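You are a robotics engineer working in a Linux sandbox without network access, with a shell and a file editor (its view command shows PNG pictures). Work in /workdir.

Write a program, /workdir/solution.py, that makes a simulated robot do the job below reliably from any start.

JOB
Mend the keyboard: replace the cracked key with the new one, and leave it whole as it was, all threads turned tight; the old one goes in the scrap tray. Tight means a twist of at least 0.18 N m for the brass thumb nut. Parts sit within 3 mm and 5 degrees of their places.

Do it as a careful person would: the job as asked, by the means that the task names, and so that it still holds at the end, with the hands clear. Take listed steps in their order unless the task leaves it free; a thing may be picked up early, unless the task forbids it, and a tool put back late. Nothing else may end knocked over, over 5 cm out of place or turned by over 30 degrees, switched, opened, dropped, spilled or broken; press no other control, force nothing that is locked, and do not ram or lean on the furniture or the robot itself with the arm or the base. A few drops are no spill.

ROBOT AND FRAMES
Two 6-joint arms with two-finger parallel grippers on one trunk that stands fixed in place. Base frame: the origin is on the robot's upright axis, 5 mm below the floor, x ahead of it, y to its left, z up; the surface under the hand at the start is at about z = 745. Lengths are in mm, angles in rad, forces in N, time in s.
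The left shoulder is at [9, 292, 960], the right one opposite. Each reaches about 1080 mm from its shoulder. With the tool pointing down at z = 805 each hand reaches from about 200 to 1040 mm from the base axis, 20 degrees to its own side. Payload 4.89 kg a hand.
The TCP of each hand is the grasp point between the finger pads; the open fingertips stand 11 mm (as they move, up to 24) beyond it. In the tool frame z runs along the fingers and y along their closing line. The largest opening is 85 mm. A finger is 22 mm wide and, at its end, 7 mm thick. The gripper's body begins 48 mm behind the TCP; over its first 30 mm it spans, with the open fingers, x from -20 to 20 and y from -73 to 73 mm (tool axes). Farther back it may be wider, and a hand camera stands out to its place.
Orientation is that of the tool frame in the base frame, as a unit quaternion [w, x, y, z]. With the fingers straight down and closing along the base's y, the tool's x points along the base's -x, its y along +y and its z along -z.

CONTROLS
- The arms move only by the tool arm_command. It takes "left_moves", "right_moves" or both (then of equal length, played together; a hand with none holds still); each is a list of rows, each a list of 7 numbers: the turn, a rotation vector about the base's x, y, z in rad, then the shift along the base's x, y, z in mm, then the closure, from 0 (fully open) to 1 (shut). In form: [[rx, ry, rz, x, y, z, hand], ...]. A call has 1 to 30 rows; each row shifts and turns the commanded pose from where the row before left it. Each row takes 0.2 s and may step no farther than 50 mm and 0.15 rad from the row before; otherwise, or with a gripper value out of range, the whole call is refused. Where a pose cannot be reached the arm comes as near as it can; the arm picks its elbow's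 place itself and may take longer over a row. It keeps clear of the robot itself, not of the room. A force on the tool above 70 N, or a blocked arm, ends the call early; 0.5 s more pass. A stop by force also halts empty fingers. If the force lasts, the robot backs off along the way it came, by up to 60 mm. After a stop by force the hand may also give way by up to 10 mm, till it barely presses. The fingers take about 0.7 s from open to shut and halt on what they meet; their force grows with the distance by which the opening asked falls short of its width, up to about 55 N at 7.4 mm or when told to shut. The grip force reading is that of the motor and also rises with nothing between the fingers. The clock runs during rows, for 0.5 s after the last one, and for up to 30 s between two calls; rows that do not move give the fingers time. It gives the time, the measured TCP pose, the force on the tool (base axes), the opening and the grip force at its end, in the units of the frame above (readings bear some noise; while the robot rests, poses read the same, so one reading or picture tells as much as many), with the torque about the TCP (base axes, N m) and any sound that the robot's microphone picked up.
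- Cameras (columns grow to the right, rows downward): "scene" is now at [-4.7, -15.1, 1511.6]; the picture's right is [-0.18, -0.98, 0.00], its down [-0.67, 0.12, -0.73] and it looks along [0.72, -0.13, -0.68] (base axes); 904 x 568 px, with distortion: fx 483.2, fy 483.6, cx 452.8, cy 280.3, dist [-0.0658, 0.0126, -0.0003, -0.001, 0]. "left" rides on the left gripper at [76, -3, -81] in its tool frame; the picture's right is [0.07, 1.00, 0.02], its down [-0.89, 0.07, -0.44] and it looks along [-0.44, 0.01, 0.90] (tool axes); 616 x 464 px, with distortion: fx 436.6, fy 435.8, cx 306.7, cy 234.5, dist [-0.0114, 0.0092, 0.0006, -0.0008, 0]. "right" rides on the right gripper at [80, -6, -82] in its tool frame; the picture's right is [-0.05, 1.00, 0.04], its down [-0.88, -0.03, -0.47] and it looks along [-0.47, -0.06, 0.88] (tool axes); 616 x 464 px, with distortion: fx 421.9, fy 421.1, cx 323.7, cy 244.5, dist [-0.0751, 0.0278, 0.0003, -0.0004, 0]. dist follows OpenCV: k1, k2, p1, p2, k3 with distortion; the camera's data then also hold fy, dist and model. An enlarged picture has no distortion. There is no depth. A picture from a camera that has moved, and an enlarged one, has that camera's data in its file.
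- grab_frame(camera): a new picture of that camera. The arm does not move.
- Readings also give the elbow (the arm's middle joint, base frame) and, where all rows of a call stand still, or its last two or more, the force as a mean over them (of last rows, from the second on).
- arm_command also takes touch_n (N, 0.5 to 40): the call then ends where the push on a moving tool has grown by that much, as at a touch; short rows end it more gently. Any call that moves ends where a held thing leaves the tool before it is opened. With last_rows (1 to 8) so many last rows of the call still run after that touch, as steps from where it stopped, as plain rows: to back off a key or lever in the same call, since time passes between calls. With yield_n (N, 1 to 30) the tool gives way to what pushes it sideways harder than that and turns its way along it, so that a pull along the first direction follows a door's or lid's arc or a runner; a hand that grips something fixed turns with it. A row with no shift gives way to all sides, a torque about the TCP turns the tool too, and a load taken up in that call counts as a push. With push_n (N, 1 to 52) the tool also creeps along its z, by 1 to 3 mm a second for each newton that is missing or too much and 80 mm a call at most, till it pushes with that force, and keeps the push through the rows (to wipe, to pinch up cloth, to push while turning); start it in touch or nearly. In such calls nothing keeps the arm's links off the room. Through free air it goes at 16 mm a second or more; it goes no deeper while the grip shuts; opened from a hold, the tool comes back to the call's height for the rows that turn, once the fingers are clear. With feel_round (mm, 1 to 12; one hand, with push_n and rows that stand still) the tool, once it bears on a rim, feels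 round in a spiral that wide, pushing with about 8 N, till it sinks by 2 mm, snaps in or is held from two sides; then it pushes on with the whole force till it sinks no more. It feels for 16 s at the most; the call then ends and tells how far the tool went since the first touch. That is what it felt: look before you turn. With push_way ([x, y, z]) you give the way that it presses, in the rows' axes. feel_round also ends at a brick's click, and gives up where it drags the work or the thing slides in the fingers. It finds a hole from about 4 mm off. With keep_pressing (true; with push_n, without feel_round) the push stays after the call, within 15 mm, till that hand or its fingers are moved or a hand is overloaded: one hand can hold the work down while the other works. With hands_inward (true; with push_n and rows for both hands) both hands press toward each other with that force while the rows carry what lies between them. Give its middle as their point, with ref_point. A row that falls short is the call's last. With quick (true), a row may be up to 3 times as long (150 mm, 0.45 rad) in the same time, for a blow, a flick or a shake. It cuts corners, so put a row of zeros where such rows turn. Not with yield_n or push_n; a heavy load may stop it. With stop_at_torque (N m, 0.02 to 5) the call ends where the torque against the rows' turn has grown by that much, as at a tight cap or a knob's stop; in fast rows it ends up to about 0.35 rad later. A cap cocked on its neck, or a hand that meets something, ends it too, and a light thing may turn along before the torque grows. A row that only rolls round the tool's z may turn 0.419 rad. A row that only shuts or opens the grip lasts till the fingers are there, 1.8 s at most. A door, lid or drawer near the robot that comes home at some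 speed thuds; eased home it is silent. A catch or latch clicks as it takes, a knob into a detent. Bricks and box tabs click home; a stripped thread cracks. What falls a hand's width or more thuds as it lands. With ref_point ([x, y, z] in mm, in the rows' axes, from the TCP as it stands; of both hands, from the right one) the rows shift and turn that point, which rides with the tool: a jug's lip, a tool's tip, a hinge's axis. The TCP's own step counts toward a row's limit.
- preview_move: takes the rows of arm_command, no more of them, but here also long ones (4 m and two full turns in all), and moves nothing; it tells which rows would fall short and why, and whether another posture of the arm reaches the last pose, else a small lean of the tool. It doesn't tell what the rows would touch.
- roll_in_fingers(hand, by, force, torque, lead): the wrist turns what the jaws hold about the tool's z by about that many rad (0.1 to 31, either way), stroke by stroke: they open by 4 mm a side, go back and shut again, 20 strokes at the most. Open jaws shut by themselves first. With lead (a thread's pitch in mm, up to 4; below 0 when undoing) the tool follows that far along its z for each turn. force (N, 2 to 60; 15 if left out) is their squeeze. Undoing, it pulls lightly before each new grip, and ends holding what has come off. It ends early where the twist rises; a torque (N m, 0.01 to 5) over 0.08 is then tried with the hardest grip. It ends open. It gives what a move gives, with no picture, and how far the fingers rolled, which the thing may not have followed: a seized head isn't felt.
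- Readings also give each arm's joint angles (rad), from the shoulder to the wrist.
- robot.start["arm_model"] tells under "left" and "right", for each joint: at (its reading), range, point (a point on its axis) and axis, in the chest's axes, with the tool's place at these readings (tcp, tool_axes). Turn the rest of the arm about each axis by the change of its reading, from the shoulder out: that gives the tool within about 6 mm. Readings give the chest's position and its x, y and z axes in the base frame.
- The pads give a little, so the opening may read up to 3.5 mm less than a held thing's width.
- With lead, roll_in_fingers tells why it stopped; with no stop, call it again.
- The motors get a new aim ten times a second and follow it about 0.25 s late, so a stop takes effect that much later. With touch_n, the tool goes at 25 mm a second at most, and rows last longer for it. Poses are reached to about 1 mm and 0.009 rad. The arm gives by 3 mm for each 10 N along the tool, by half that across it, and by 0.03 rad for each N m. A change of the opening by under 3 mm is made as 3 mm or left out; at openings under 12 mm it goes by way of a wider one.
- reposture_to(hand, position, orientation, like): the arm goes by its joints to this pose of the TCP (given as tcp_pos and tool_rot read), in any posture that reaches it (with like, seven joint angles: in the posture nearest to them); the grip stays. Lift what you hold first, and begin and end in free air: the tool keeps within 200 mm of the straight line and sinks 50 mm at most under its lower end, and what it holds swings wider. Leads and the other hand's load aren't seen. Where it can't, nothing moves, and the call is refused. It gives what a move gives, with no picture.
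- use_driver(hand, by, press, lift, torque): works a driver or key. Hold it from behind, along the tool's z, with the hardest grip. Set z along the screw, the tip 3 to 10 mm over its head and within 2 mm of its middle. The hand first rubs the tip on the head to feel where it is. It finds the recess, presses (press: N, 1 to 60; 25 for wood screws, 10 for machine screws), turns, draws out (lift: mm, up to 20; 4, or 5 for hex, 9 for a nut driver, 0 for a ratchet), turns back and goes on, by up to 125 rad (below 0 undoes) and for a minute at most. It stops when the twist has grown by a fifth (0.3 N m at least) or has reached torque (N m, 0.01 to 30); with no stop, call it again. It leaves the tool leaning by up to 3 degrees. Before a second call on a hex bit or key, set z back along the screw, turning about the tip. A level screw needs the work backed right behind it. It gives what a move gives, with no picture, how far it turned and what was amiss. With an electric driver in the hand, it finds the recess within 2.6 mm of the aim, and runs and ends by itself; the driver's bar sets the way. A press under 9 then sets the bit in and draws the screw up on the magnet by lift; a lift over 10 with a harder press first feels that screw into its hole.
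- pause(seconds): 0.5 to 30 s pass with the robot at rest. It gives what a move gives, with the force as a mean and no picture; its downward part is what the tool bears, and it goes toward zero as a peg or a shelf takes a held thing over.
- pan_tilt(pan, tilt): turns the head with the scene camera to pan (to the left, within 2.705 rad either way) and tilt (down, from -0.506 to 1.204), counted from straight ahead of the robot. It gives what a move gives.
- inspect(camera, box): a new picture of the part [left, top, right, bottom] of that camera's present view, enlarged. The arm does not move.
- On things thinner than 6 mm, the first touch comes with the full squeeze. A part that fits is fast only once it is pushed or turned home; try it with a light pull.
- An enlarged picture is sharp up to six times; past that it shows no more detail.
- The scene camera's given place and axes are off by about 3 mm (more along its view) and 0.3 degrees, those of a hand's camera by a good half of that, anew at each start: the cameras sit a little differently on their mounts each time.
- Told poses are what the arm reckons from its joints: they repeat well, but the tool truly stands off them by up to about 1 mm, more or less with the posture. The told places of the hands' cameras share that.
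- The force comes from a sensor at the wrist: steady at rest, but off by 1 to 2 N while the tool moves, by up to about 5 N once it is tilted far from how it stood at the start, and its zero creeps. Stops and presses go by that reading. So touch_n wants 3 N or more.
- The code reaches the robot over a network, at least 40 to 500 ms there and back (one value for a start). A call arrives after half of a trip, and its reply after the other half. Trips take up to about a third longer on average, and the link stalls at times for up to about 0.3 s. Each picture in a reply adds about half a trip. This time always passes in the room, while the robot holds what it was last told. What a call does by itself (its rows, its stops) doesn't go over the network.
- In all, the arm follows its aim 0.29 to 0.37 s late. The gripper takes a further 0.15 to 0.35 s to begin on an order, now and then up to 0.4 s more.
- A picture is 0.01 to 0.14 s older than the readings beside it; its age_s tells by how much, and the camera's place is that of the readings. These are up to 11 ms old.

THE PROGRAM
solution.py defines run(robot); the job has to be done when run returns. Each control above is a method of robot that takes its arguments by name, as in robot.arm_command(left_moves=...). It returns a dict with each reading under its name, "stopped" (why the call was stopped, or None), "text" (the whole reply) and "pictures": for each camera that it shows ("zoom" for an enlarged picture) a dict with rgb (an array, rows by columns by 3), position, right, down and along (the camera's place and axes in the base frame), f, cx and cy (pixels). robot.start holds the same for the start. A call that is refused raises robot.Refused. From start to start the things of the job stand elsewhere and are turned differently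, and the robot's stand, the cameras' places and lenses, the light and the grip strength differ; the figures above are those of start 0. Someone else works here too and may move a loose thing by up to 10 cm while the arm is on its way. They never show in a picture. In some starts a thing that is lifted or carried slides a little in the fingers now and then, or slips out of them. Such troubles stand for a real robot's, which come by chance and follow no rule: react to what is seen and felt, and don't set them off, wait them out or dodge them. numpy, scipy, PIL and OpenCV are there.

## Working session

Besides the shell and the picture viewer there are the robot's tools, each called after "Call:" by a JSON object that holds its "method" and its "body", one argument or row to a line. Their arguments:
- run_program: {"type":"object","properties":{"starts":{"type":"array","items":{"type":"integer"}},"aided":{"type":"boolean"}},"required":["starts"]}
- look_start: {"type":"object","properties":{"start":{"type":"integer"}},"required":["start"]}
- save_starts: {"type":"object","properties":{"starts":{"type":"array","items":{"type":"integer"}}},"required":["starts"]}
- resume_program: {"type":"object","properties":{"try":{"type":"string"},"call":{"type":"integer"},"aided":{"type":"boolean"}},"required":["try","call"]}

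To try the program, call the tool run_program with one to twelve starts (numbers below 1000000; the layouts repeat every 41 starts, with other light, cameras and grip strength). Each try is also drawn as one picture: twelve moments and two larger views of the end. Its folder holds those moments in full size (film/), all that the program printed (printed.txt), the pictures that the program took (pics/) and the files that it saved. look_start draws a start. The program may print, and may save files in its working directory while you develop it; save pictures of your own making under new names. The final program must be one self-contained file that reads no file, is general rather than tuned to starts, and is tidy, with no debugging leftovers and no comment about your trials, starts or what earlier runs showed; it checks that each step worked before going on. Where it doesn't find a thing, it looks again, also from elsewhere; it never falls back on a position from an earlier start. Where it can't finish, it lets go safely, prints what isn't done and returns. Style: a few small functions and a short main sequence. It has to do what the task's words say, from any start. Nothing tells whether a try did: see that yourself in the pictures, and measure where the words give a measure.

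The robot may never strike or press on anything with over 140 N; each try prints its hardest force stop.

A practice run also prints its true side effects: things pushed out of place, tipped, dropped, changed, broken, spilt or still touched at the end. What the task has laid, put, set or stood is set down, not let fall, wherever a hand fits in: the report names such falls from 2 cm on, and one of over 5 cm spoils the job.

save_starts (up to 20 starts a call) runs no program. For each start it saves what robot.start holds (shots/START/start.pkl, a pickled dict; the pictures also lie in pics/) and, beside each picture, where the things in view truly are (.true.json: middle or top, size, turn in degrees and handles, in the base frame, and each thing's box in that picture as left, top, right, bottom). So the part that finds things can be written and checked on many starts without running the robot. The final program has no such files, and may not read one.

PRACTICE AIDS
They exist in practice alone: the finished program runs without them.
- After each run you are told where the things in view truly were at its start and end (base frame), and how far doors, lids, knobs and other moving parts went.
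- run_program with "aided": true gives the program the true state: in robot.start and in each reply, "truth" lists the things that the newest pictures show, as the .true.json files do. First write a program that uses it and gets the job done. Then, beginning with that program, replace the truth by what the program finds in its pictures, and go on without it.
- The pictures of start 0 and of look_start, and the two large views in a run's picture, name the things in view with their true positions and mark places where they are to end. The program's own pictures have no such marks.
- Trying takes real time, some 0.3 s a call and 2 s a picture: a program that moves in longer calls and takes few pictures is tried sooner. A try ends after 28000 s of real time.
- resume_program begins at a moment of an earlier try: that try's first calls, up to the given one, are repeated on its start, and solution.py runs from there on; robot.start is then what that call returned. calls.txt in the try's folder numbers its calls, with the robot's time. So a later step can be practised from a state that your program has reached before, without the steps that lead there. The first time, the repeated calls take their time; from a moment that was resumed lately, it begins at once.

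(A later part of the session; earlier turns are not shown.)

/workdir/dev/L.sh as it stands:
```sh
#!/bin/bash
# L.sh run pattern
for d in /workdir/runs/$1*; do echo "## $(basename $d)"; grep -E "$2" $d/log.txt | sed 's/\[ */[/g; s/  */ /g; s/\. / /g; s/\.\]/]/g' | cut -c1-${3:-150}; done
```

```bash
cd /workdir && dev/L.sh 044 "tighten|TROUBLE|STOP|SOUND" 200
```

```text
## 044_start27
 445 1445 tighten -0.030 [0 21 12 10 3 16 29 32] 23.700 [-0.6 1.3 0.4]
 477 1534 STOP stopped in row 7 (right hand): it sank and bears again, or is held from two sides; the commanded pose is now the measured one
 643 1929 STOP stopped in row 9 (right hand): the torque grew by the amount asked; the commanded pose is now the measured one
 652 1946 tighten 0.010 [0 25 23 26 26 27 31] 23.700 [4.3 -2.9 2.2]
## 044_start500
 263 1257 tighten 0.010 [0 12 44] 23.700 [0 1.6 0.5]
 273 1276 !! TROUBLE the fingers missed the thumb nut
 310 1540 tighten 0.000 [0 17 10 19 32] 23.200 [-0.7 1.3 0.7]
## 044_start501
 209 958 !! TROUBLE the fingers missed the thumb nut
 243 1214 tighten 0.020 [0 31] 26.000 [0.7 0.1 -0.3]
 271 1475 tighten 0.000 [0 28 60] 26.400 [0.3 1.6 -0.3]
## 044_start502
 162 776 !! TROUBLE the fingers missed the stop rail
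 212 1045 tighten -0.010 [0 47] 24.100 [-2.6 2 2.6]
 238 1250 tighten -0.010 [0 7 33] 24.100 [-0.9 -3.5 1.7]
## 044_start503
 198 1018 tighten 0.010 [0 18 13 20 25 43] 24.000 [0.3 0 -0.6]
 210 1038 !! TROUBLE the fingers missed the thumb nut
 248 1299 tighten 0.020 [0 27 33] 24.800 [1.1 -3.3 0.2]
## 044_start504
 198 887 !! TROUBLE the new key does not go into its place
 253 1021 !! TROUBLE the new key does not go into its place
 310 1158 !! TROUBLE the new key does not go into its place
 366 1292 !! TROUBLE the new key does not go into its place
 447 1627 tighten -0.010 [0 32] 23.100 [-6.8 2.1 3.2]
 473 1837 tighten -0.020 [0 40] 23.100 [-2.3 -1.6 2.1]
## 044_start68
 441 1315 tighten -0.010 [0 16 15 41] 24.400 [-3.4 1.6 0.9]
 643 1748 STOP stopped in row 3 (right hand): the torque grew by the amount asked; the commanded pose is now the measured one
 647 1754 tighten 0.020 [0 33] 23.700 [3.7 2.1 1.4]
## 044_start72
 256 1223 STOP stopped in row 7 (right hand): it sank and bears again, or is held from two sides; the commanded pose is now the measured one
 267 1410 tighten 0.020 [0 34] 26.500 [1.7 -0.1 0.2]
 295 1474 STOP stopped in row 7 (left hand): the held thing left the tool; the commanded pose is now the measured one
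 295 1474 !! TROUBLE the thumb nut slipped out of the fingers
 317 1526 STOP stopped in row 7 (left hand): it sank and bears again, or is held from two sides; the commanded pose is now the measured one
 331 1715 tighten 0.010 [0 18 15 22 26 36] 25.500 [-1.6 -2 -0.6]
```

```bash
cd /workdir && ls src dev && wc -l src/* && cat build.sh
```

```text
dev:
L.sh
R.sh
base.py
collect.py
drops.py
dry.py
ed.py
ends.py
lib.py
mont.py
pick.py
plan.py
q1.py
q2.py
q3.py
respot.py
sheet.py
show.py
spy.py
trays.pkl
vis.py

src:
00_head.py
10_shapes.py
20_see.py
25_fit.py
26_search.py
30_arm.py
40_bench.py
50_main.py
   72 src/00_head.py
  142 src/10_shapes.py
   76 src/20_see.py
   88 src/25_fit.py
   38 src/26_search.py
  125 src/30_arm.py
  573 src/40_bench.py
   47 src/50_main.py
 1161 total
#!/bin/bash
cd /workdir
if [ "$1" = final ]; then cat src/*.py | grep -v '#dev$' > solution.py; else cat src/*.py dev/spy.py $1 > solution.py; fi
python3 -c "import solution" && wc -l solution.py
```

```bash
cd /workdir && cat src/00_head.py src/10_shapes.py src/20_see.py src/25_fit.py
```

```text
"""Replace the cracked D key of the one-octave keyboard.

The name board, the thumb nuts and the stop rail come off and wait on the table, the
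cracked key goes to the scrap tray, the new key onto its pins, and all goes back on.
Things are found by matching the edges of simple solid models to the pictures.
Poses are 4 x 4 matrices in the base frame; lengths are in mm, angles in rad.
"""
from collections import namedtuple
from contextlib import suppress
from functools import cache
from itertools import product, repeat

import cv2
import numpy as np
from numpy.linalg import inv, norm
from scipy.ndimage import maximum_filter1d
from scipy.spatial.transform import Rotation

PI = np.pi
UP = np.array([0.0, 0.0, 1.0])


class Trouble(Exception):
    """A step did not work."""


# ---------------------------------------------------------------- poses

def shift(x=0.0, y=0.0, z=0.0):
    pose = np.eye(4)
    pose[:3, 3] = x, y, z
    return pose


def turn(x=0.0, y=0.0, z=0.0):
    pose = np.eye(4)
    pose[:3, :3] = cv2.Rodrigues(np.array([x, y, z], float))[0]
    return pose


def scaled(pose, scale):
    return shift(*(scale - 1) * place(pose)) @ pose


def place(pose):
    return pose[:3, 3]


def heading(pose):
    return np.arctan2(pose[1, 0], pose[0, 0])


def carry(pose, points):
    return np.asarray(points) @ pose[:3, :3].T + place(pose)


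def step_between(a, b):
    """The turn and the shift, in base axes, that lead from pose a to pose b."""
    return np.r_[Rotation.from_matrix(b[:3, :3] @ a[:3, :3].T).as_rotvec(), place(b) - place(a)]


def unit(vectors):
    return vectors / (norm(vectors, axis=-1, keepdims=True) + 1e-12)


def wrap(angle):
    return (angle + PI) % (2 * PI) - PI


DOWN = turn(y=PI)


# ---------------------------------------------------------------- shapes

BLACK, CASE, BROWN, GREY, WOOD, WHITE = -2.0, -1.5, -0.2, 0.0, 0.4, 1.5   # rough lightness


def box(x0, x1, y0, y1, z0, z1, tone):
    return np.array([[x0, y0], [x1, y0], [x1, y1], [x0, y1]], float), z0, z1, tone


def bar(x, half, y0, y1, z0, z1, tone):
    return box(x - half, x + half, y0, y1, z0, z1, tone)


def disc(x, y, radius, z0, z1, tone):
    angles = np.arange(20) * PI / 10
    return np.c_[x + radius * np.cos(angles), y + radius * np.sin(angles)], z0, z1, tone


def hole(x, y, radius, z=0):
    return disc(x, y, radius, z - 0.5, z + 0.02, BLACK)


class Shape:
    """A union of upright convex prisms (outline, foot, top, tone), turned by `roll`, with points along its edges."""

    def __init__(self, prisms, spacing=4, roll=np.eye(4)):
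        self.prisms, self.roll, self.solids, rows = prisms, roll, [], []
        for outline, z0, z1, tone in prisms:
            foot, top = (carry(roll, np.insert(outline, 2, z, axis=1)) for z in (z0, z1))
            sides, axis = np.roll(foot, -1, axis=0) - foot, roll[:3, 2]
            normals = np.vstack([unit(np.cross(sides, axis)), axis, -axis])
            self.solids.append((normals, (np.vstack([foot, top]) @ normals.T).max(0), tone))
            for corner, side in zip([*foot, *top, *foot], [*sides, *sides, *top - foot]):
                count = 0 if norm(side[:2]) < 0.6 else 1 if norm(side) < 4 else int(np.ceil(8 * norm(side) ** 0.5 / spacing))
                rows += [[*corner + side * (k + 1) / (count + 1), *unit(side)] for k in range(count)]
        self.points, self.tangents = np.hsplit(np.array(rows), 2)
        self.corners = np.array(list(product(*zip(self.points.min(0), self.points.max(0)))))

    def cast(self, eye, points, up=UP):
        """For rays from the eye through the points: the first hit (1 at the point) and its lightness."""
        rays = points - eye
        depth, light = np.full(len(rays), np.inf), np.full(len(rays), np.nan)
        for normals, offsets, tone in self.solids:
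            slope = normals @ rays.T + 1e-9
            crossing = (offsets - normals @ eye)[:, None] / slope
            entries = np.where(slope < 0, crossing, 0)
            entry = entries.max(0)
            hit = (entry < np.where(slope > 0, crossing, np.inf).min(0)) & (entry < depth)
            depth[hit] = entry[hit]
            light[hit] = tone + 0.3 * ((normals @ up)[entries.argmax(0)[hit]] - 1)
        return depth, light

    def touches(self, points, margin):
        near = points[np.all((points > self.corners[0] - margin) & (points < self.corners[-1] + margin), axis=1)]
        return len(near) and any(np.all(near @ normals.T < offsets + margin, axis=1).any() for normals, offsets, _ in self.solids)


def moved(shape, pose):
    return [(carry(pose, np.c_[outline, 0 * outline[:, 0]])[:, :2], z0 + pose[2, 3], z1 + pose[2, 3], tone)
            for outline, z0, z1, tone in shape.prisms]


def rolled(shape, before, after, **angle):
    """The shape turned over about a point that lies so far below its top, before and after."""
    return Shape(shape.prisms, roll=shift(z=-after) @ turn(**angle) @ shift(z=before))


def fingertip(width):
    """How far the fingertips stand beyond the TCP at this opening."""
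    return np.sqrt(57 ** 2 - (width / 2 - 5) ** 2) - 32.6


@cache
def fingers(width):
    tip, half = fingertip(width), width / 2
    links = [(12, half - 0.5, half + 8, 0, 40), (14, half, half + 20, 33, 46), (20, half - 2, half + 33, 45, 68),
             (20, 0, half / 2 + 48, 68, 90), (38, 0, 68, 90, 130)]
    return Shape([box(-x, x, *sorted([side * y0, side * y1]), tip - back, tip - front, BLACK)
                  for (x, y0, y1, front, back), side in product(links, (-1, 1))], spacing=12)


# Points that fill the room taken by the wrist and the hand's camera, in the tool's frame.
WRIST = np.array(list(product(np.linspace(-65, 100, 12), np.linspace(-40, 40, 6), np.linspace(-200, -80, 7))))

# Parts at their nominal size: x runs along the part, the origin is on its top.
KEY = Shape([box(-112, 140.2, -6.4, 6.4, -30, -12, WOOD), box(-112, -34, -6.4, 6.4, -13.5, -11.9, WHITE),
             box(-159.8, -112, -11.1, 11.1, -30, -12, WOOD), box(-159.8, -112, -11.1, 11.1, -13.5, -11.9, WHITE),
             box(-13.8, 13.8, -6.4, 6.4, -12, 0, BROWN), hole(0, 0, 2.8)])
RAIL = Shape([box(-112.5, 112.5, -12, 12, -12, 0, BROWN), hole(-99.6, 0, 3.7), hole(99.6, 0, 3.7)])
BOARD = Shape([box(-106.5, 106.5, -4, 4, -45, 0, BLACK)])
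NUT = Shape([disc(0, 0, 12.2, -10, 0, BROWN), disc(0, 0, 7.3, -14, -10, GREY), hole(0, 0, 3.1), hole(0, 0, 3.1, -13.52)])
TRAY = Shape([box(-168, 168, -43, 43, -25, 0, GREY)])

# The ways a part can lie, upright first: its width between the fingers, how deep they go,
# their holds (x and pitch), the turn after which it looks the same, and the weight of a match with it.
Face = namedtuple("Face", "shape width depth holds period favour", defaults=[1])
ROUND = 0.01
MIDDLE = [(0, pitch) for pitch in np.linspace(-0.45, 0.45, 7)]
OFF_MIDDLE = [(x, 0) for x in (-80, -40, 40, 80)]
FAR_OFF = [(way * x, way * pitch) for way, (x, pitch) in product((-1, 1), [(25, 0.45), (40, 0.6), (70, 0.7)])]
BY_WALL = [(0, 0), (-4, -0.2), (4, 0.2)]
ASLANT = [(0, pitch) for pitch in (-0.3, -0.15, 0.15, 0.3)]
PAST_PINS = [(np.copysign(min(14.5, 22 - 40 * abs(pitch)), pitch + 0.01), pitch) for _, pitch in MIDDLE]
KEY_SIDES = [Face(rolled(KEY, 21, 6.4, x=angle), 18, 12, OFF_MIDDLE, 2 * PI) for angle in (-PI / 2, PI / 2)]
OLD_KEY_FACES = [Face(KEY, 12.8, 11, PAST_PINS, 2 * PI), *KEY_SIDES]
NEW_KEY_FACES = [Face(KEY, 12.8, 13, MIDDLE, 2 * PI), *KEY_SIDES]
BOARD_FACES = [Face(BOARD, 8, 26, MIDDLE + FAR_OFF, PI),
               *(Face(rolled(BOARD, 22.5, 4, x=angle), 45, 7, OFF_MIDDLE, PI) for angle in (-PI / 2, PI / 2))]
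NUT_FACES = [Face(NUT, 24, 12, BY_WALL + ASLANT, ROUND, favour=0.85),
             Face(rolled(NUT, 5, 12, y=PI / 2), 24, 20, BY_WALL + [(0, PI / 4)], 2 * PI),
             Face(rolled(NUT, 5, 5, y=PI), 24, 9, BY_WALL + [(-5, PI / 4)], ROUND)]
RAIL_FACES = [Face(RAIL, 24, 11, MIDDLE + FAR_OFF, PI), Face(rolled(RAIL, 6, 12, x=PI / 2), 12, 16, OFF_MIDDLE, PI)]
TRAY_FACES = [Face(TRAY, 0, 0, [], PI)]

# The ways a part may have slid in the fingers or be stuck over its seat.
SLIDES = [shift(x, 0, z) for x, z in product((0, -4, 4), (0, -4))] + [shift(z=5), shift(z=10)]
TILTS = [shift(z=z) @ turn(y=way * z / 100) for z, way in product((5, 10), (-1, 1))]

# The keyboard's frame: x from C to B, y to the back, the origin in the middle of the stop rail.
KEY_SEAT = shift(-46.9, -65.7, 0) @ turn(z=PI / 2)
RAIL_SEAT = shift(0, 0, 6)
BOARD_SEAT = shift(0, -93.5, 39)
NUT_SEATS = shift(-99.6, 0, 20), shift(99.6, 0, 20)
PERCHES = {KEY: [(-35, 45), (35, 45)], BOARD: [(0, 45), (0, -200)], RAIL: [(0, 45), (0, -200)],
           NUT: list(product((-98, 98), (-200, -45, 45)))}
TABLE_LEVEL = -59.8
NATURALS = -75.05, -46.9, -18.85, -5.15, 21.6, 48.35, 75.05
SHARPS = -60.8, -32.7, 8.35, 35.05, 61.7
CHEEKS = Shape([bar(x, 15, -230, 81.3, -50, -6, CASE) for x in (-98.25, 98.25)]
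               + [bar(x, 13.4, -105, -81.5, -6, 15, CASE) for x in (-99.1, 99.1)])
BODY = Shape(CHEEKS.prisms
             + [disc(x, 0, 3, -6, 19.5, GREY) for x in (-99.6, 99.6)]
             + [bar(23.45 * k, 11.1, -225.5, -177.5, -30, -12, WHITE) for k in range(-3, 4)]
             + [bar(x, 6.3, -177.5, -99.5, -30, -12, WHITE) for x in NATURALS]
             + [bar(0, 83, -225, 74, -50, -15, CASE), bar(0, 81.4, -99.5, 74.5, -30, -12, WOOD)]
             + [bar(x, 4.7, -174, -101.8, -15, 0, BLACK) for x in SHARPS]
             + [bar(x, 6.3, -79.5, -51.9, -12, 0, BROWN) for x in NATURALS]
             + [hole(x, -65.7, 2.8) for x in NATURALS], spacing=6)
KEYBOARD = Shape(BODY.prisms + moved(RAIL, RAIL_SEAT) + moved(BOARD, BOARD_SEAT)
                 + [moved(NUT, seat)[0] for seat in NUT_SEATS], spacing=6)


# ---------------------------------------------------------------- seeing

def camera_pose(picture):
    pose = shift(*picture["position"])
    pose[:3, :3] = np.transpose([picture["right"], picture["down"], picture["along"]])
    return pose


def project(picture, eye, points):
    local = carry(inv(eye), points)
    return local[..., :2] / np.maximum(local[..., 2:], 1) * picture["f"] + [picture["cx"], picture["cy"]]


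def sample(image, pixels):
    return cv2.remap(image, pixels.astype(np.float32), None, cv2.INTER_LINEAR, borderMode=cv2.BORDER_REPLICATE)


class View:
    """An undistorted picture in log colour, with the poses of its camera and of the hand that bore it."""

    def __init__(self, picture, eye, tool=None, width=0):
        self.picture, self.eye, self.tool, self.width = picture, eye, tool, width
        self.image = np.log(cv2.GaussianBlur(picture["rgb"].astype(np.float32), (0, 0), 0.8) + 30)

    def pixels(self, points):
        return project(self.picture, self.eye, points)

    def shows(self, points):
        """Which of the points lie in the picture and are not behind the fingers."""
        pixels = self.pixels(points)
        seen = np.all((pixels > 3) & (pixels < np.array(self.image.shape[1::-1]) - 4), axis=1)
        if self.tool is not None:
            back = inv(self.tool)
            seen &= fingers(round(self.width)).cast(place(back @ self.eye), carry(back, points))[0] > 1
        return seen


def front_tint(views, pose, scale):
    """How much bluer the key's front is than its wooden tail: the new key's is white, the cracked key's yellowed."""
    def blueness(x0, x1):
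        points = carry(pose, scale * np.linspace([x0, 0, -12], [x1, 0, -12], 20))
        colours = np.vstack([sample(view.image, view.pixels(points)[None])[0, view.shows(points)] for view in views])
        return np.median(colours[:, 2] - colours[:, 0]) if len(colours) else np.nan

    return blueness(-155, -40) - blueness(20, 135)


def reads_along(views, pose, scale):
    """Whether "ONE OCTAVE" on the flat name board runs along the pose's x: then its widest gap comes early."""
    strip = carry(pose, scale * np.dstack(np.meshgrid(np.arange(-50, 51), np.arange(-10, 11), 0)))
    ink = np.median([np.ptp(sample(view.image, view.pixels(strip))[..., 0], axis=0) for view in views], axis=0)
    letters = np.flatnonzero(ink >= np.mean(np.percentile(ink, [5, 75])))
    return letters[np.diff(letters).argmax()] < letters.mean()


class Camera:
    """The scene camera or a hand's; `error` is what its told pose is off by."""

    def __init__(self, robot, name, arm=None):
        self.robot, self.name, self.arm = robot, name, arm
        self.lens = robot.grab_frame(camera=name)["pictures"][name]
        self.error = np.eye(4)

    def look(self, points=None, arm=None):
        """A picture of the whole view, or one enlarged around the points, in which the arm may be."""
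        size, arm = np.array(self.lens["rgb"].shape[1::-1]), self.arm or arm
        low, high = 0 * size, size
        if points is not None:
            pixels = np.clip(project(self.lens, camera_pose(self.lens), points), 0, size)
            half = size / 2 * np.clip(max((np.ptp(pixels, axis=0) + 30) / size), 0.2, 1)
            middle = np.clip((pixels.min(0) + pixels.max(0)) / 2, half, size - half)
            low, high = middle - half, middle + half
        picture = self.robot.inspect(camera=self.name, box=[round(x) for x in (*low, *high)])["pictures"]["zoom"]
        return View(picture, camera_pose(picture) @ self.error, arm and arm.tool, arm and arm.width)


WIDE, FINE = (10, 8, 6, 4, 3), (6, 4, 2.5, 1.5, 1, 1)   # how far to look for edges, round by round


def edges(view, shape, pose, scale, framed=True):
    """The shape's edge points that the view shows: indices, base points, sideways steps and signs of contrast."""
    eye = carry(inv(pose), place(view.eye)) / scale
    rays = shape.points - eye
    length = norm(rays, axis=1)
    aside = unit(np.cross(rays, shape.tangents)) * length[:, None] / view.picture["f"]
    probes = np.vstack([shape.points + k * aside for k in (0, -1, 1)])
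    (depth, _, _), (_, before, after) = (x.reshape(3, -1) for x in shape.cast(eye, probes, pose[2, :3]))
    contrast = np.nan_to_num(after) - np.nan_to_num(before)
    points = carry(pose, scale * shape.points)
    seen = (depth > 1 - 0.6 / length) & ((abs(contrast) > 0.1) | (np.isnan(before) != np.isnan(after)))
    index = np.flatnonzero(seen & view.shows(points) if framed else seen)
    signs = np.sign(contrast) * (abs(contrast) > 0.95)
    return index, points[index], scale * aside[index] @ pose[:3, :3].T, signs[index]


def match(view, shape, pose, scale, reach):
    """The picture's edges within reach (mm) of the shape's: indices, pixels, normals, mm a pixel and strengths."""
    index, points, aside, signs = edges(view, shape, pose, scale)
    if not len(index):
        return index, np.zeros((0, 2)), np.zeros((0, 2)), np.zeros(0), np.zeros(0)
    pixels = view.pixels(points)
    along = unit(view.pixels(points + shape.tangents[index] @ pose[:3, :3].T) - pixels)
    normals = along[:, ::-1] * [-1, 1]
    normals *= np.sign(((view.pixels(points + aside) - pixels) * normals).sum(1))[:, None]
    grain = carry(inv(view.eye), points)[:, 2] / view.picture["f"]
    span = np.maximum(reach / grain, 2.0)
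    steps = np.arange(-int(2 * span.max()) - 2, int(2 * span.max()) + 3) / 2
    line = pixels[:, None] + steps[:, None] * normals[:, None]
    profiles = np.array([sample(view.image, line + k * along[:, None]) for k in (-1, 0, 1)])
    slope, skew = np.mean(profiles[:, :, 2:] - profiles[:, :, :-2], axis=0), (profiles[2] - profiles[0])[:, 1:-1]
    strength = norm(slope, axis=2) * (slope.sum(2) * signs[:, None] >= 0)
    peak = (strength[:, 1:-1] >= strength[:, :-2]) & (strength[:, 1:-1] > strength[:, 2:])
    peak &= (strength > norm(skew, axis=2))[:, 1:-1]
    merit = peak * np.sqrt(strength[:, 1:-1]) * np.maximum(1 - (steps[2:-2] / span[:, None]) ** 2, 0)
    best, rows = merit.argmax(1), np.arange(len(index))
    a, b, c = (strength[rows, best + k] for k in range(3))
    offset = steps[best + 2] + np.clip((c - a) / (4 * np.maximum(2 * b - a - c, 1e-6)), -0.25, 0.25)
    return index, pixels + offset[:, None] * normals, normals, grain, (merit.max(1) > 0) * b ** 2 / (b ** 2 + 0.04 ** 2)


def nudge(values):
    return shift(*values[:3]) @ turn(*values[3:6])


def fit(views, shape, pose, scale, freedom, reaches=FINE):
    """Refine a pose. `freedom` gives the expected size of each unknown: shift and turn in the shape's
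    axes, then optionally its scale and the shift and turn of the camera (which corrects the views).
    Returns the pose, the scale and the share of the edges that agree with the pictures:
    of those along the shape or of those across it, whichever is less (the tray's ends may be out of view)."""
    freedom = np.r_[freedom, np.zeros(13 - len(freedom))]
    basis, total = np.diag(freedom)[freedom > 0], 0

    def misses(change):
        points = carry(pose @ nudge(change), scale * (1 + change[6]) * shape.points)
        return np.concatenate([((project(view.picture, view.eye @ nudge(change[7:]), points[index]) - pixels) * normals).sum(1)
                               for view, (index, pixels, normals, _, _) in zip(views, found)])

    for reach in reaches:
        found = [match(view, shape, pose, scale, reach) for view in views]
        grain, trust = (np.concatenate([x[k] for x in found]) for k in (3, 4))
        if len(trust) < 8:
            return pose, scale, 0.0
        start = left = misses(np.zeros(13))
        slopes = np.transpose([(misses(0.01 * row) - start) / 0.01 for row in basis])
        for slack in (1.0, 0.5, 0.25, 0.25):
            width = np.maximum(slack * reach / grain, 0.5)
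            weighted = slopes.T * trust / (1 + (left / width) ** 2) ** 2
            step = -np.linalg.solve(weighted @ slopes + np.eye(len(basis)), weighted @ start + total)
            left = start + slopes @ step
        change, total = step @ basis, total + step
        pose, scale = pose @ nudge(change), scale * (1 + change[6])
        for view in views:
            view.eye = view.eye @ nudge(change[7:])
    agreement = trust * np.exp(-(left / np.maximum(0.7 / grain, 1.0)) ** 2)
    along = shape.tangents[np.concatenate([x[0] for x in found]), 0] ** 2
    shares = [share for share in (along, 1 - along) if shape is not TRAY or share.sum() > 3]
    return pose, scale, min(agreement @ share / (share.sum() + 1) for share in shares)


def best_fit(views, shape, guesses, freedom, reaches=FINE):
    fits = [fit(views, shape, pose, scale, freedom, reaches) for pose, scale in guesses]
    return max(fits, key=lambda found: found[2], default=(np.eye(4), 1, 0))
```

```bash
cd /workdir && cat src/26_search.py src/30_arm.py src/50_main.py
```

```text
def edge_maps(view, grid):
    """How clearly the picture grows lighter at the grid's points: in 16 directions, then in these or their opposites."""
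    fine = cv2.resize(view.pixels(grid), None, fx=2, fy=2)
    image = cv2.GaussianBlur(sample(view.image, fine), (0, 0), 0.8)
    dy, dx = np.gradient(image, axis=(0, 1))
    slopes = [dx * np.cos(k * PI / 8) + dy * np.sin(k * PI / 8) for k in range(8)]
    sizes = [norm(slope, axis=2) for slope in slopes]
    clear = [np.maximum(sizes[k] - 1.5 * sizes[k - 4], 0) / (sizes[k] + 0.03) for k in range(8)]
    maps = [cv2.dilate(np.float32(clear[k] * (sign * slopes[k].sum(2) > 0)), np.ones((3, 3)))
            for sign, k in product((1, -1), range(8))]
    maps = [cv2.resize(one, grid.shape[1::-1], interpolation=cv2.INTER_AREA) for one in maps]
    return np.array(maps + [np.maximum(maps[k], maps[k - 8]) for k in range(16)])


def search(views, shape, frame, radius, scales, grain, count=5):
    """The likeliest poses and scales of the shape in the frame's plane, within the radius of its origin."""
    above = View(dict(views[0].picture, rgb=np.zeros((1, 1, 3)), f=3000), shift(z=2000) @ DOWN)
    _, points, aside, signs = edges(above, shape, np.eye(4), 1, framed=False)
    chosen = np.flatnonzero(points[:, 2] > -13)
    points, aside, signs = (x[chosen[::1 + len(chosen) // 150]] for x in (points, aside, signs))
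    extent = norm(points[:, :2], axis=1).max() * max(scales)
    half, margin = int(radius / grain), int(extent / grain) + 1
    axis = grain * np.arange(-half - margin, half + margin + 1)
    levels = 6 * np.round(points[:, 2] / 6)
    maps = {z: sum(edge_maps(view, carry(frame, np.dstack(np.meshgrid(axis, axis, z)))) for view in views) for z in set(levels)}
    best, found = np.zeros((2 * half + 1,) * 2, np.float32), np.zeros((2 * half + 1,) * 2 + (2,))
    for yaw, scale in product(np.arange(0, 2 * PI, min(2.5 * grain / extent, 0.2)), scales):
        cells = np.round(carry(turn(z=yaw), scale * points)[:, :2] / grain).astype(int) + margin
        ways = np.round((np.arctan2(aside[:, 1], aside[:, 0]) + yaw) * 8 / PI + 8 * (signs < 0)).astype(int) % 16
        score = sum(maps[z][way][y:y + 2 * half + 1, x:x + 2 * half + 1]
                    for z, way, (x, y) in zip(levels, ways + 16 * (signs == 0), cells))
        found[score > best] = yaw, scale
        best = np.maximum(best, score)
    peaks = np.argwhere(best == cv2.dilate(best, np.ones((5, 5))))
    return [(frame @ shift(axis[x + margin], axis[y + margin]) @ turn(z=found[y, x, 0]), found[y, x, 1])
            for y, x in sorted(peaks, key=lambda peak: -best[tuple(peak)])[:count]]


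# ---------------------------------------------------------------- arms

def lean_and_yaw(tool):
    """A tool's orientation as a lean away from straight down and a yaw about its own axis."""
    axis = np.cross(tool[:3, 2], UP)
    lean = unit(axis) * np.arccos(np.clip(-tool[2, 2], -1, 1))
    return lean, heading(turn(*-lean) @ tool @ DOWN)


def tool_at(point, yaw, lean=(0, 0, 0)):
    return shift(*point) @ turn(*lean) @ turn(z=yaw) @ DOWN


class Arm:
    """One arm with its gripper and its camera."""

    def __init__(self, robot, side):
        self.robot, self.side = robot, side
        self.base = np.add(robot.start["chest position"], robot.start["arm_model"][side]["point"][0])
        self.rest = tool_at(self.base + [370, 50 * np.sign(self.base[1]), 240], 0)
        self.read(robot.start)
        self.closure, self.load = 0.0, None
        self.camera = Camera(robot, side, self)

    def read(self, reply):
        w, x, y, z = reply[self.side + "_tool_rot"]
        self.tool = shift(*reply[self.side + "_tcp_pos"])
        self.tool[:3, :3] = Rotation.from_quat([x, y, z, w]).as_matrix()
        self.width, self.twist = reply[self.side + "_gripper_width"], reply[self.side + "_moment"][2]
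        self.force = np.array(reply[self.side + "_ft_force"])  #dev
        return reply.get("stopped")

    def send(self, steps, **options):
        """Play the steps and come to rest; tell why they were stopped, if they were."""
        rows = [[*map(float, step), self.closure] for step in (*steps, *np.zeros((2, 6)))]
        for first in range(0, len(rows), 30):
            stopped = self.read(self.robot.arm_command(**{self.side + "_moves": rows[first:first + 30]}, **options))
            if self.load and ("left the tool" in str(stopped) or self.width < self.load.width - 5):
                part, self.load = self.load, None
                part.pose, part.known = self.tool @ part.hold, False
                raise Trouble(f"the {part.name} slipped out of the fingers")
            if stopped:
                return stopped
        return None

    def open(self, width):
        self.closure = float(np.clip(1 - width / 85, 0, 1))
        if abs(min(width, 85) - self.width) > 1:
            self.send([np.zeros(6)])

    def bearing(self, tool):
        """The direction in which the arm points from its base to hold the tool so."""
        wrist = carry(tool, [0, 0, -242]) - self.base
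        return np.arctan2(wrist[1], wrist[0]) + np.sign(self.base[1]) * np.arcsin(134 / max(norm(wrist[:2]), 134))

    def roll(self, tool):
        return wrap(lean_and_yaw(tool)[1] - self.bearing(tool))

    def links(self, tool):
        """Centres of 45 mm balls that cover the arm's underside; None if out of reach or at the other hand."""
        ahead = turn(z=self.bearing(tool))[:3, 0]
        inward = np.cross(ahead, UP) * np.sign(self.base[1])
        hand = carry(tool, [0, 0, -242])
        knee = hand - 100 * unit(np.cross(tool[:3, 2], np.cross(UP, ahead)))
        wrist = knee - 134 * inward
        span = wrist - self.base
        if not 250 < norm(span) < 803 or abs(self.roll(tool)) > 2.75 or norm(hand - place(self.rest) * [1, -1, 1]) < 190:
            return None
        along = (425 ** 2 - 392 ** 2 + span @ span) / (2 * norm(span))
        raised = np.cross(unit(span), np.cross(UP, ahead))
        elbow = self.base + along * unit(span) + np.sqrt(425 ** 2 - along ** 2) * raised - 15 * UP
        bones = [(self.base + 138 * inward - 15 * UP, elbow + 138 * inward), (elbow, wrist),
                 (wrist, knee), (knee, hand), (hand, carry(tool, [0, 0, -20])), (hand, carry(tool, [75, 0, -95]))]
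        return np.vstack([np.linspace(a, b, 9) for a, b in bones])

    def path(self, a, b, stride=40):
        """Poses from a to b on a straight line, turning the way round that the wrist allows."""
        leans = lean_and_yaw(a)[0], lean_and_yaw(b)[0]
        yaws = self.bearing(a) + self.roll(a), self.bearing(b) + self.roll(b)
        angle = abs(yaws[1] - yaws[0]) + norm(leans[1] - leans[0])
        count = 2 + int(max(norm(place(b) - place(a)) / stride, angle / 0.14))
        return [tool_at(*state) for state in
                zip(np.linspace(place(a), place(b), count), np.linspace(*yaws, count), np.linspace(*leans, count))]

    def follow(self, poses, **options):
        return self.send(map(step_between, poses, poses[1:]), **options)

    def move(self, goal, stride=40, **options):
        return self.follow(self.path(self.tool, goal, stride), **options)

    def settle(self, goal):
        """Go to a nearby pose as exactly as the arm can."""
        for _ in range(3):
            if np.all(abs(step_between(self.tool, goal)) < [0.006] * 3 + [0.6] * 3):
                return
            if self.move(goal, stride=15):
                break
        if norm(place(goal) - place(self.tool)) > 3:
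            raise Trouble(f"the {self.side} arm did not get where it was sent")

    def lower(self, goal, gently, force=4):
        """Go down to the goal, the last stretch slowly, or till a touch. Returns the height left."""
        above = shift(z=min(gently, self.tool[2, 3] - goal[2, 3])) @ goal
        self.follow(self.path(self.tool, above, 5) + self.path(above, goal, 1.5)[1:], touch_n=force)
        log('lower', round(self.tool[2, 3] - goal[2, 3], 1), self.force, self.width)  #dev
        return self.tool[2, 3] - goal[2, 3]

    def wiggle(self, radius):
        """Press lightly and feel round in a spiral, so that a held part finds its pins."""
        phase = np.linspace(0, 1, 31)
        swing = np.minimum(phase / 0.85, (1 - phase) / 0.15)
        around = radius * swing * np.exp(6j * PI * phase)
        twist = 0.005 * radius * swing * np.sin(10 * PI * phase)
        self.send(np.diff(np.c_[0 * phase, 0 * phase, twist, around.real, around.imag, 0 * phase], axis=0),
                  push_n=3, push_way=[0, 0, -1])

    def roll_nut(self, way, torque):
        """Roll a nut on (1) or off (-1) about the tool's axis till something stops it."""
        for _ in range(6):
            reply = self.robot.roll_in_fingers(hand=self.side, by=31 * way, force=15, torque=torque, lead=way)
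            log('roll', reply['stopped'], reply[self.side + '_tcp_pos'], reply[self.side + '_gripper_width'], {k: v for k, v in reply.items() if 'roll' in k or 'sound' in k})  #dev
            if self.read(reply):
                break


# ---------------------------------------------------------------- the job

def persist(bench, step, *parts):
    """Work at a step till it is done; after a mishap, free the hands and look for its parts again."""
    reason = "it does not stay in its place"
    for _ in range(12):
        try:
            bench.let_go()
            for part in parts:
                bench.locate(part)
            if step(*parts):
                return
        except Trouble as trouble:
            log('!! TROUBLE', trouble)  #dev
            reason = trouble
    raise Trouble(reason)


def repair_steps(bench):
    """The steps of the repair in their order, each with its parts."""
    board = bench.add("name board", BOARD_FACES, seat=BOARD_SEAT, entry=22)
    nuts = [bench.add("thumb nut", NUT_FACES, seat=seat, entry=14) for seat in NUT_SEATS]
    rail = bench.add("stop rail", RAIL_FACES, seat=RAIL_SEAT, entry=26)
    old = bench.add("cracked key", OLD_KEY_FACES, seat=KEY_SEAT)
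    new = bench.add("new key", NEW_KEY_FACES, seat=KEY_SEAT, entry=26, spare=True)
    tray = bench.add("scrap tray", TRAY_FACES, spare=True)
    return [*((bench.take_off, part) for part in (board, *nuts, rail)),
            (bench.scrap, old, tray),
            *((bench.put_on, part) for part in (new, rail, *nuts, board))]


def run(robot):
    spy(robot)  #dev
    bench, steps = Bench(robot), []
    try:
        bench.find_keyboard()
        persist(bench, bench.calibrate)
        steps = repair_steps(bench)
        while steps:
            persist(bench, *steps[0])
            del steps[0]
        print("The keyboard is mended.")
    except (Trouble, robot.Refused) as trouble:
        left = [f"{step.__name__.replace('_', ' ')} the {part.name}" for step, part, *_ in steps]
        print(f"Stopped: {trouble}. Not done:", ", ".join(left) or "the whole repair")
    bench.withdraw()
    final()  #dev
```

```bash
cd /workdir && sed -n 1,290p src/40_bench.py
```

```text
# ---------------------------------------------------------------- the bench

class Part:
    """A loose thing: where it is, where it belongs, which face it lies on and the ways to hold it."""

    def __init__(self, name, faces, scale, seat=np.eye(4), entry=0, spare=False):
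        self.name, self.faces, self.scale, self.spare = name, faces, scale, spare
        self.kind, self.seat, self.entry = faces[0].shape, scaled(seat, scale), scale * entry
        self.turns = [turn(z=yaw) for yaw in np.arange(0, 2 * PI, PI / 2 if self.kind is NUT else PI)]
        self.upsets = SLIDES if self.kind is NUT else SLIDES + TILTS
        self.pose, self.known, self.grip, self.hold = None, False, None, None
        self.screwed, self.tight = self.kind is NUT, self.kind is not NUT
        self.lie_on(0)

    def lie_on(self, face):
        self.face, (self.shape, width, depth, holds, self.period, self.favour) = face, self.faces[face]
        self.width, self.depth, self.corners = (self.scale * size for size in (width, depth, self.shape.corners))
        self.height = -self.corners[0, 2]
        self.grips = [turn(z=spin) @ tool_at([x, 0, 11 * abs(pitch) - self.depth], yaw, [0, pitch, 0]) @ shift(z=-fingertip(self.width))
                      for spin in np.arange(0, PI, max(self.period, PI / 4)) for (x, pitch), yaw in product(holds, (0, PI))]

    def next_face(self):
        """The face that comes next on the way to upright, and its frame in that of the present one."""
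        face = self.face - 1 if self.kind is NUT else 0
        return face, scaled(self.shape.roll @ inv(self.faces[face].shape.roll), self.scale)

    def turned_like(self, pose, model):
        """Of the poses that look like this one, that which is turned most like the model."""
        change = 0 if model is None else wrap(heading(model) - heading(pose))
        return pose @ turn(z=self.period * round(change / self.period))

    def gap(self, pose, frame, corners):
        """Seen from above, how far the part's middle line would be from the box with these corners in that frame."""
        points = carry(inv(frame) @ pose, np.linspace(self.corners[0], self.corners[-1], 15) * [1, 0, 0])
        return np.maximum(corners[0] - points, points - corners[-1])[:, :2].max(1).min()


class Bench:
    """The keyboard, its parts and the arms that work on them."""

    def __init__(self, robot):
        self.robot, self.arms, self.parts = robot, [Arm(robot, side) for side in ("left", "right")], []
        self.scene = self.overview = self.keyboard = self.seen = self.scale = None
        self.blocked = []

    def add(self, name, faces, **details):
        part = Part(name, faces, self.scale, **details)
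        if not part.spare:
            part.pose, part.known = self.keyboard @ part.seat, True
        self.parts.append(part)
        return part

    def at(self, x, y, z):
        return self.keyboard @ shift(*self.scale * np.array([x, y, z]))

    # -- getting to know the bench

    def find_keyboard(self):
        """Look for the keyboard with the scene camera, turning the head if need be."""
        for arm in self.arms:
            arm.move(shift(z=arm.rest[2, 3] - arm.tool[2, 3]) @ arm.tool)
            arm.move(arm.rest)
        for pan in None, 0, 0.5, -0.5:
            if pan is not None:
                self.robot.pan_tilt(pan=pan, tilt=0.85)
            self.scene = Camera(self.robot, "scene")
            self.overview = self.scene.look()
            guesses = search([self.overview], KEYBOARD, shift(680, 0, 745 - TABLE_LEVEL), 400, np.arange(0.92, 1.13, 0.04), 4)
            pose, scale, quality = best_fit([self.overview], KEYBOARD, guesses, [5, 5, 0, 0, 0, 0.05, 0.05], WIDE)
            log('scene keyboard', place(pose), heading(pose), scale, quality)  #dev
            if quality > 0.4:
                self.keyboard, self.scale = pose, scale
                return
        raise Trouble("the keyboard was not found")

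    def keyboard_in(self, view):
        """Where the keyboard seems to be in one view."""
        found = search([view], KEYBOARD, self.keyboard, 30, [self.scale], 2, 3)
        guesses = [(pose @ shift(y=y), scale) for (pose, scale), y in product(found, (0, -5, 5, -10, 10))]
        return best_fit([view], KEYBOARD, guesses, [3, 3, 5, 0, 0, 0.02])[0]

    def calibrate_hand(self, arm, scale_freedom):
        """Find how the hand's camera truly sits by viewing the keyboard. Returns the keyboard's pose and scale."""
        point, freedom = place(self.at(0, -70, 0)), [9, 9, 9, 0, 0, 0.05, scale_freedom]
        views = self.survey(arm, point, [(-2.4, 360, 0), (0.8, 360, 0)])
        poses = [self.keyboard_in(view) for view in views]
        if not poses:
            raise Trouble("the keyboard is out of reach")
        offset = (place(poses[-1]) - place(poses[0])) / 2
        correction, sight = shift(*offset @ views[0].eye[:3, :3]), place(poses[0]) - place(views[0].eye)
        views += self.survey(arm, point, [(2.4, 170, 0), (0, 230, -0.45), (0, 230, 0.45), (-0.8, 170, 0)])
        for view in views:
            view.eye = view.eye @ correction
        guesses = [(shift(*offset + k * sight) @ poses[0], (1 + k) * self.scale) for k in {-scale_freedom, 0, scale_freedom}]
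        pose, scale, _ = best_fit(views, KEYBOARD, guesses, freedom, (4, 3, 2))
        pose, scale, quality = fit(views, KEYBOARD, pose, scale, freedom + [1] * 3 + [0.001] * 3, np.geomspace(4, 1, 10))
        log('calibrate', arm.side, len(views), place(pose), heading(pose), scale, quality, mils(np.eye(4), inv(camera_pose(views[0].picture)) @ views[0].eye))  #dev
        keep('cal', views, KEYBOARD, pose, scale)  #dev
        arm.camera.error = inv(camera_pose(views[0].picture)) @ views[0].eye
        if quality < 0.35:
            raise Trouble("the keyboard was not recognised")
        return pose, scale

    def calibrate(self):
        """Measure the keyboard, and make the three cameras agree on it."""
        near, far = self.arms_by_distance(place(self.keyboard))
        self.keyboard, self.scale = self.calibrate_hand(near, 0.025)
        self.calibrate_hand(far, 0)
        self.rest()
        view = self.scene.look(carry(self.keyboard, KEYBOARD.corners))
        view.eye = shift(*place(self.keyboard) - place(self.keyboard_in(view))) @ view.eye
        if fit([view], KEYBOARD, self.keyboard, self.scale, [0] * 7 + [1, 1, 1.5] + [0.001] * 3)[2] < 0.3:
            raise Trouble("the cameras do not agree on the keyboard")
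        self.scene.error = inv(camera_pose(view.picture)) @ view.eye
        log('scene error', mils(np.eye(4), self.scene.error))  #dev
        keep('cal', [view], KEYBOARD, self.keyboard, self.scale)  #dev
        return True

    # -- moving about

    def clearance(self, arm, tool, load=None):
        """How far the arm and its load stay from the leaflet stand behind the keyboard; below 0 if out of reach."""
        links = arm.links(tool)
        if links is None:
            return -np.inf
        points = links if load is None else np.vstack([links, carry(tool, load)])
        x, y, z = carry(inv(self.at(0, 0, TABLE_LEVEL)), points).T
        gaps = np.max([abs(x) - 340, z - 290, 100 + 0.43 * z - 0.9 * y, y - 390], axis=0)
        return np.min(gaps - 45 * (np.arange(len(points)) < len(links)))

    def hover(self, tool, load=None):
        """The tool's pose raised so that its load, or the fingers, pass over the keyboard."""
        lowest = tool[2, 3] - 42 if load is None else carry(tool, load)[:, 2].min()
        return shift(z=max(self.at(0, 0, 32)[2, 3] - lowest, 0)) @ tool

    def travel(self, arm, goal):
        """Go to the goal, over the leaflet stand where it is in the way, with the other arm at rest."""
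        if goal is not arm.rest:
            self.rest(but=arm)
        load = arm.load and carry(arm.load.hold, arm.load.corners)
        line = arm.path(self.hover(arm.tool, load), goal)
        lifts = [next((z for z in range(0, 300, 20) if self.clearance(arm, shift(z=z) @ pose, load) > 0), 0) for pose in line]
        stops = [arm.tool] + [shift(z=z) @ pose for z, pose in zip(maximum_filter1d(lifts, 3), line)] + [goal]
        legs = [arm.path(a, b, 20 if arm.load else 40)[1:] for a, b in zip(stops, stops[1:]) if not np.allclose(a, b)]
        stopped = arm.follow(sum(legs, [arm.tool]))
        log('travel', arm.side, place(goal), 'lift', max(lifts), 'miss', mils(goal, arm.tool), stopped)  #dev
        if stopped or norm(place(arm.tool) - place(goal)) > 15:
            raise Trouble(f"the {arm.side} arm's way was blocked")

    def rest(self, but=None):
        for arm in self.arms:
            if arm is not but and norm(place(arm.tool) - place(arm.rest)) > 20:
                self.travel(arm, arm.rest)

    def others(self, part):
        return [other for other in self.parts if other is not part and other.known]

    def is_free(self, part, points, margin):
        """Whether the points keep the margin from the keyboard and the other parts."""
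        things = [(BODY, self.keyboard)] + [(other.shape, other.pose) for other in self.others(part) if other.kind is not TRAY]
        return not any(shape.touches(carry(inv(pose), points) / self.scale, margin) for shape, pose in things)

    def effort(self, arm, part, grip, pose):
        """How awkward it is for the arm to hold the part at the pose; infinite if it can't."""
        tool, load = pose @ grip, carry(inv(grip), part.corners)
        room = min(self.clearance(arm, tool), self.clearance(arm, shift(z=25) @ self.hover(tool, load)))
        lean, home = norm(lean_and_yaw(tool)[0]), self.is_home(part, pose)
        offset, on_stud = norm(carry(grip, fingertip(part.width) * UP)[:2]), home and part.kind is NUT
        if room < -35 or lean > 1 or (on_stud and (offset > 1 or abs(arm.roll(tool)) > 2.4)):
            return np.inf
        hand = carry(tool, np.vstack([fingers(round(part.width + 8)).points, WRIST])) + 2 * UP
        short = next((z for z in (0, part.depth - 4) if home or self.is_free(part, hand + z * UP, 2)), np.inf)
        slant = lean * (20 if on_stud else 1) + 6 * max(-tool[2, 0] - 0.45, 0)
        return (max(20 - room, 0) + max(-20 * room, 0) + 50 * slant + 8 * short
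                + 25 * offset / part.corners.max() + 0.02 * norm(place(tool) - arm.base) + abs(arm.roll(tool)))

    def stance(self, arm, part, grip):
        """The part's pose once it is gripped: level, but a key close to the keyboard tipped away from it."""
        tips = (0, -0.2, 0.2, -0.4, 0.4) if part.kind is KEY and not self.is_home(part, part.pose) else (0,)
        middle, roll = shift(z=-part.depth / 2), 0 if part.face else np.arcsin(part.pose[2, 1])
        return min((part.pose @ middle @ turn(x=tip - roll) @ inv(middle) for tip in tips),
                   key=lambda pose: self.effort(arm, part, grip, pose))

    def plan(self, part, goals, arms):
        """The easiest arm, grip and pose for taking the part to a goal, or first to a stopover if no grip serves for both ends."""
        def rate(poses):
            return np.transpose([(self.effort(arm, part, grip, pose), arm.roll(pose @ grip)) for (arm, grip), pose in zip(holds, poses)])

        def legs(a, ends):
            return [a[0] + b[0] + 3 * abs(a[1] - b[1]) for b in ends]

        holds = list(product(arms, part.grips))
        start, ends = rate(self.stance(arm, part, grip) for arm, grip in holds), [rate(repeat(goal)) for goal in goals]
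        efforts = legs(start, ends)
        stops = self.stopovers(part) if np.min(efforts, initial=np.inf) > 140 else []
        for stop in map(rate, map(repeat, stops)):
            efforts.append(legs(start, [stop])[0] + np.min(legs(stop, ends), initial=np.inf))
        if np.all(np.isinf(efforts)):
            raise Trouble(f"the {part.name} or its place is out of reach")
        pose, hold = divmod(np.argmin(efforts), len(holds))
        return *holds[hold], (goals + stops)[pose]

    # -- looking

    def survey(self, arm, point, stations):
        """Views of the point from the stations (roll of the wrist, distance, sideways lean) that the arm reaches."""
        views, bearing = [], arm.bearing(tool_at(point, 0))
        for roll, distance, sideways in stations:
            tools = [tool_at(point, bearing + roll, carry(turn(z=bearing), [sideways, -outward, 0]))
                     @ shift(0.35 * distance - 78, 0, 81 - 0.94 * distance) for outward in np.arange(0, 0.8, 0.1)]
            tool = next((tool for tool in tools if self.clearance(arm, tool) > 0), None)
            if tool is not None:
                self.travel(arm, tool)
                arm.open(85)
                views.append(arm.camera.look())
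        return views

    def arms_by_distance(self, point):
        return sorted(self.arms, key=lambda arm: norm(arm.base - point))

    def close_views(self, part, point):
        """Views of the point from several sides, by the nearest hand that can take them."""
        for arm in self.arms_by_distance(point):
            views = self.survey(arm, point, [(roll, 220 + 0.6 * part.corners.max(), 0) for roll in (-1.9, 0, 1.9)])
            if len(views) > 1:
                return views
        return []

    def may_be(self, part, views, pose):
        """Whether what is at the pose can be the part: not its twin, not inside something or afloat, and with its marks."""
        middle, points = carry(pose, [part.corners.mean(0)]), carry(pose, self.scale * part.shape.points)
        x, y, z = carry(inv(self.keyboard), middle[0]) / self.scale
        home, over = self.is_home(part, pose), abs(x) < 110 and -225 < y < 75
        if over and z < (-22 if home else -10) or not (home or self.is_free(part, middle, 0)):
            return False
        if any(twin.kind is part.kind and part.gap(pose, twin.pose, twin.corners) < 0 for twin in self.others(part)):
            return False
        if part.kind is NUT and not home:
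            return self.is_free(part, points, -3) and (z < -30 or not self.is_free(part, points - 10 * UP, 0))
        if over and self.is_free(part, points, 12):
            return False
        if part.kind is BOARD and part.face:
            return reads_along(views, pose, self.scale) == (part.face == 1)
        low, high = (0.18, np.inf) if part.spare else (-0.2, 0.02)
        return part.shape is not KEY or low < front_tint(views, pose, self.scale) < high

    def floors(self, part, point):
        """Planes near the point on which the part may lie: the table, and after a fall the keyboard or a slope off it."""
        x, y, _ = carry(inv(self.keyboard), point) / self.scale
        fell = part.pose is not None and abs(x) < 240
        levels = [TABLE_LEVEL + 3, -30, -12, 0, 14] if fell else [TABLE_LEVEL + 3]
        slopes = np.copysign([0.3, 0.45], x) if fell and part.kind is not NUT else []
        return ([self.at(x, y, z) for z in levels]
                + [self.at(np.copysign(113, x), y, -6) @ turn(y=slope) @ shift(np.copysign(50, x)) for slope in slopes])

    def sightings(self, part, views, point, radius, face):
        """Likely places near the point for the part on this face: quality, face and pose.
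        A seated rail or key hides some of its edges, which the quality allows for."""
        part.lie_on(face)
        guesses = [] if part.pose is None or face else [self.keyboard @ part.seat]
        ends = [turn(z=yaw) for yaw in np.arange(0, part.period, PI)]
        for floor in self.floors(part, point):
            top = floor @ shift(z=part.height)
            found = search(views, part.shape, top, radius, [self.scale], 2.5, 40)
            poses = [part.turned_like(pose, part.pose) @ end for (pose, _), end in product(found, ends)]
            guesses += [pose for pose in poses if self.may_be(part, views, pose)][:4 * len(ends)]
            guesses += [] if part.pose is None else [top @ turn(z=heading(part.pose) - heading(top))]
        freedom = [5, 5, 7, 0.1, 0.1, 0.05, 0.005] if len(views) > 1 else [5, 5, 2, 0, 0, 0.05]
        fits = [fit(views, part.shape, guess, self.scale, freedom, WIDE + FINE[2:]) for guess in guesses]
        return [(quality * (1.5 if part.shape in (RAIL, KEY) and self.is_home(part, pose) else part.favour), face, pose)
                for pose, _, quality in fits if self.may_be(part, views, pose)]

    def spot(self, part, views, point, radius):
        """The best of the sightings on any face."""
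        found = [one for face in range(len(part.faces)) if views for one in self.sightings(part, views, point, radius, face)]
        spotted(self, part, views, found, point)  #dev
        return max(found, key=lambda one: one[0], default=(0, 0, None))

    def whereabouts(self, part):
        """Points near which to look for the part: where it last was, where the scene camera spots it, then all round."""
        if part.pose is not None:
            yield np.r_[place(part.pose)[:2], self.at(0, 0, -20)[2, 3]]
        self.rest()
        sides = [place(self.at(x, -50, TABLE_LEVEL)) for x in (300, -300)]
        views = [self.scene.look(side + 330 * np.array([[1, 0, 0], [0, 1, 0], [-1, 0, 0], [0, -1, 0]])) for side in sides]
        found = [self.spot(part, [view], side, 200) for view, side in zip(views, sides)]
        yield from (place(pose) for quality, _, pose in sorted(found, key=lambda one: -one[0]) if quality > 0.2)
        yield from (place(self.at(x, y, -20)) for x, y in product((200, 400, 0, -200, -400), (-10, -180)))

    def locate(self, part):
```

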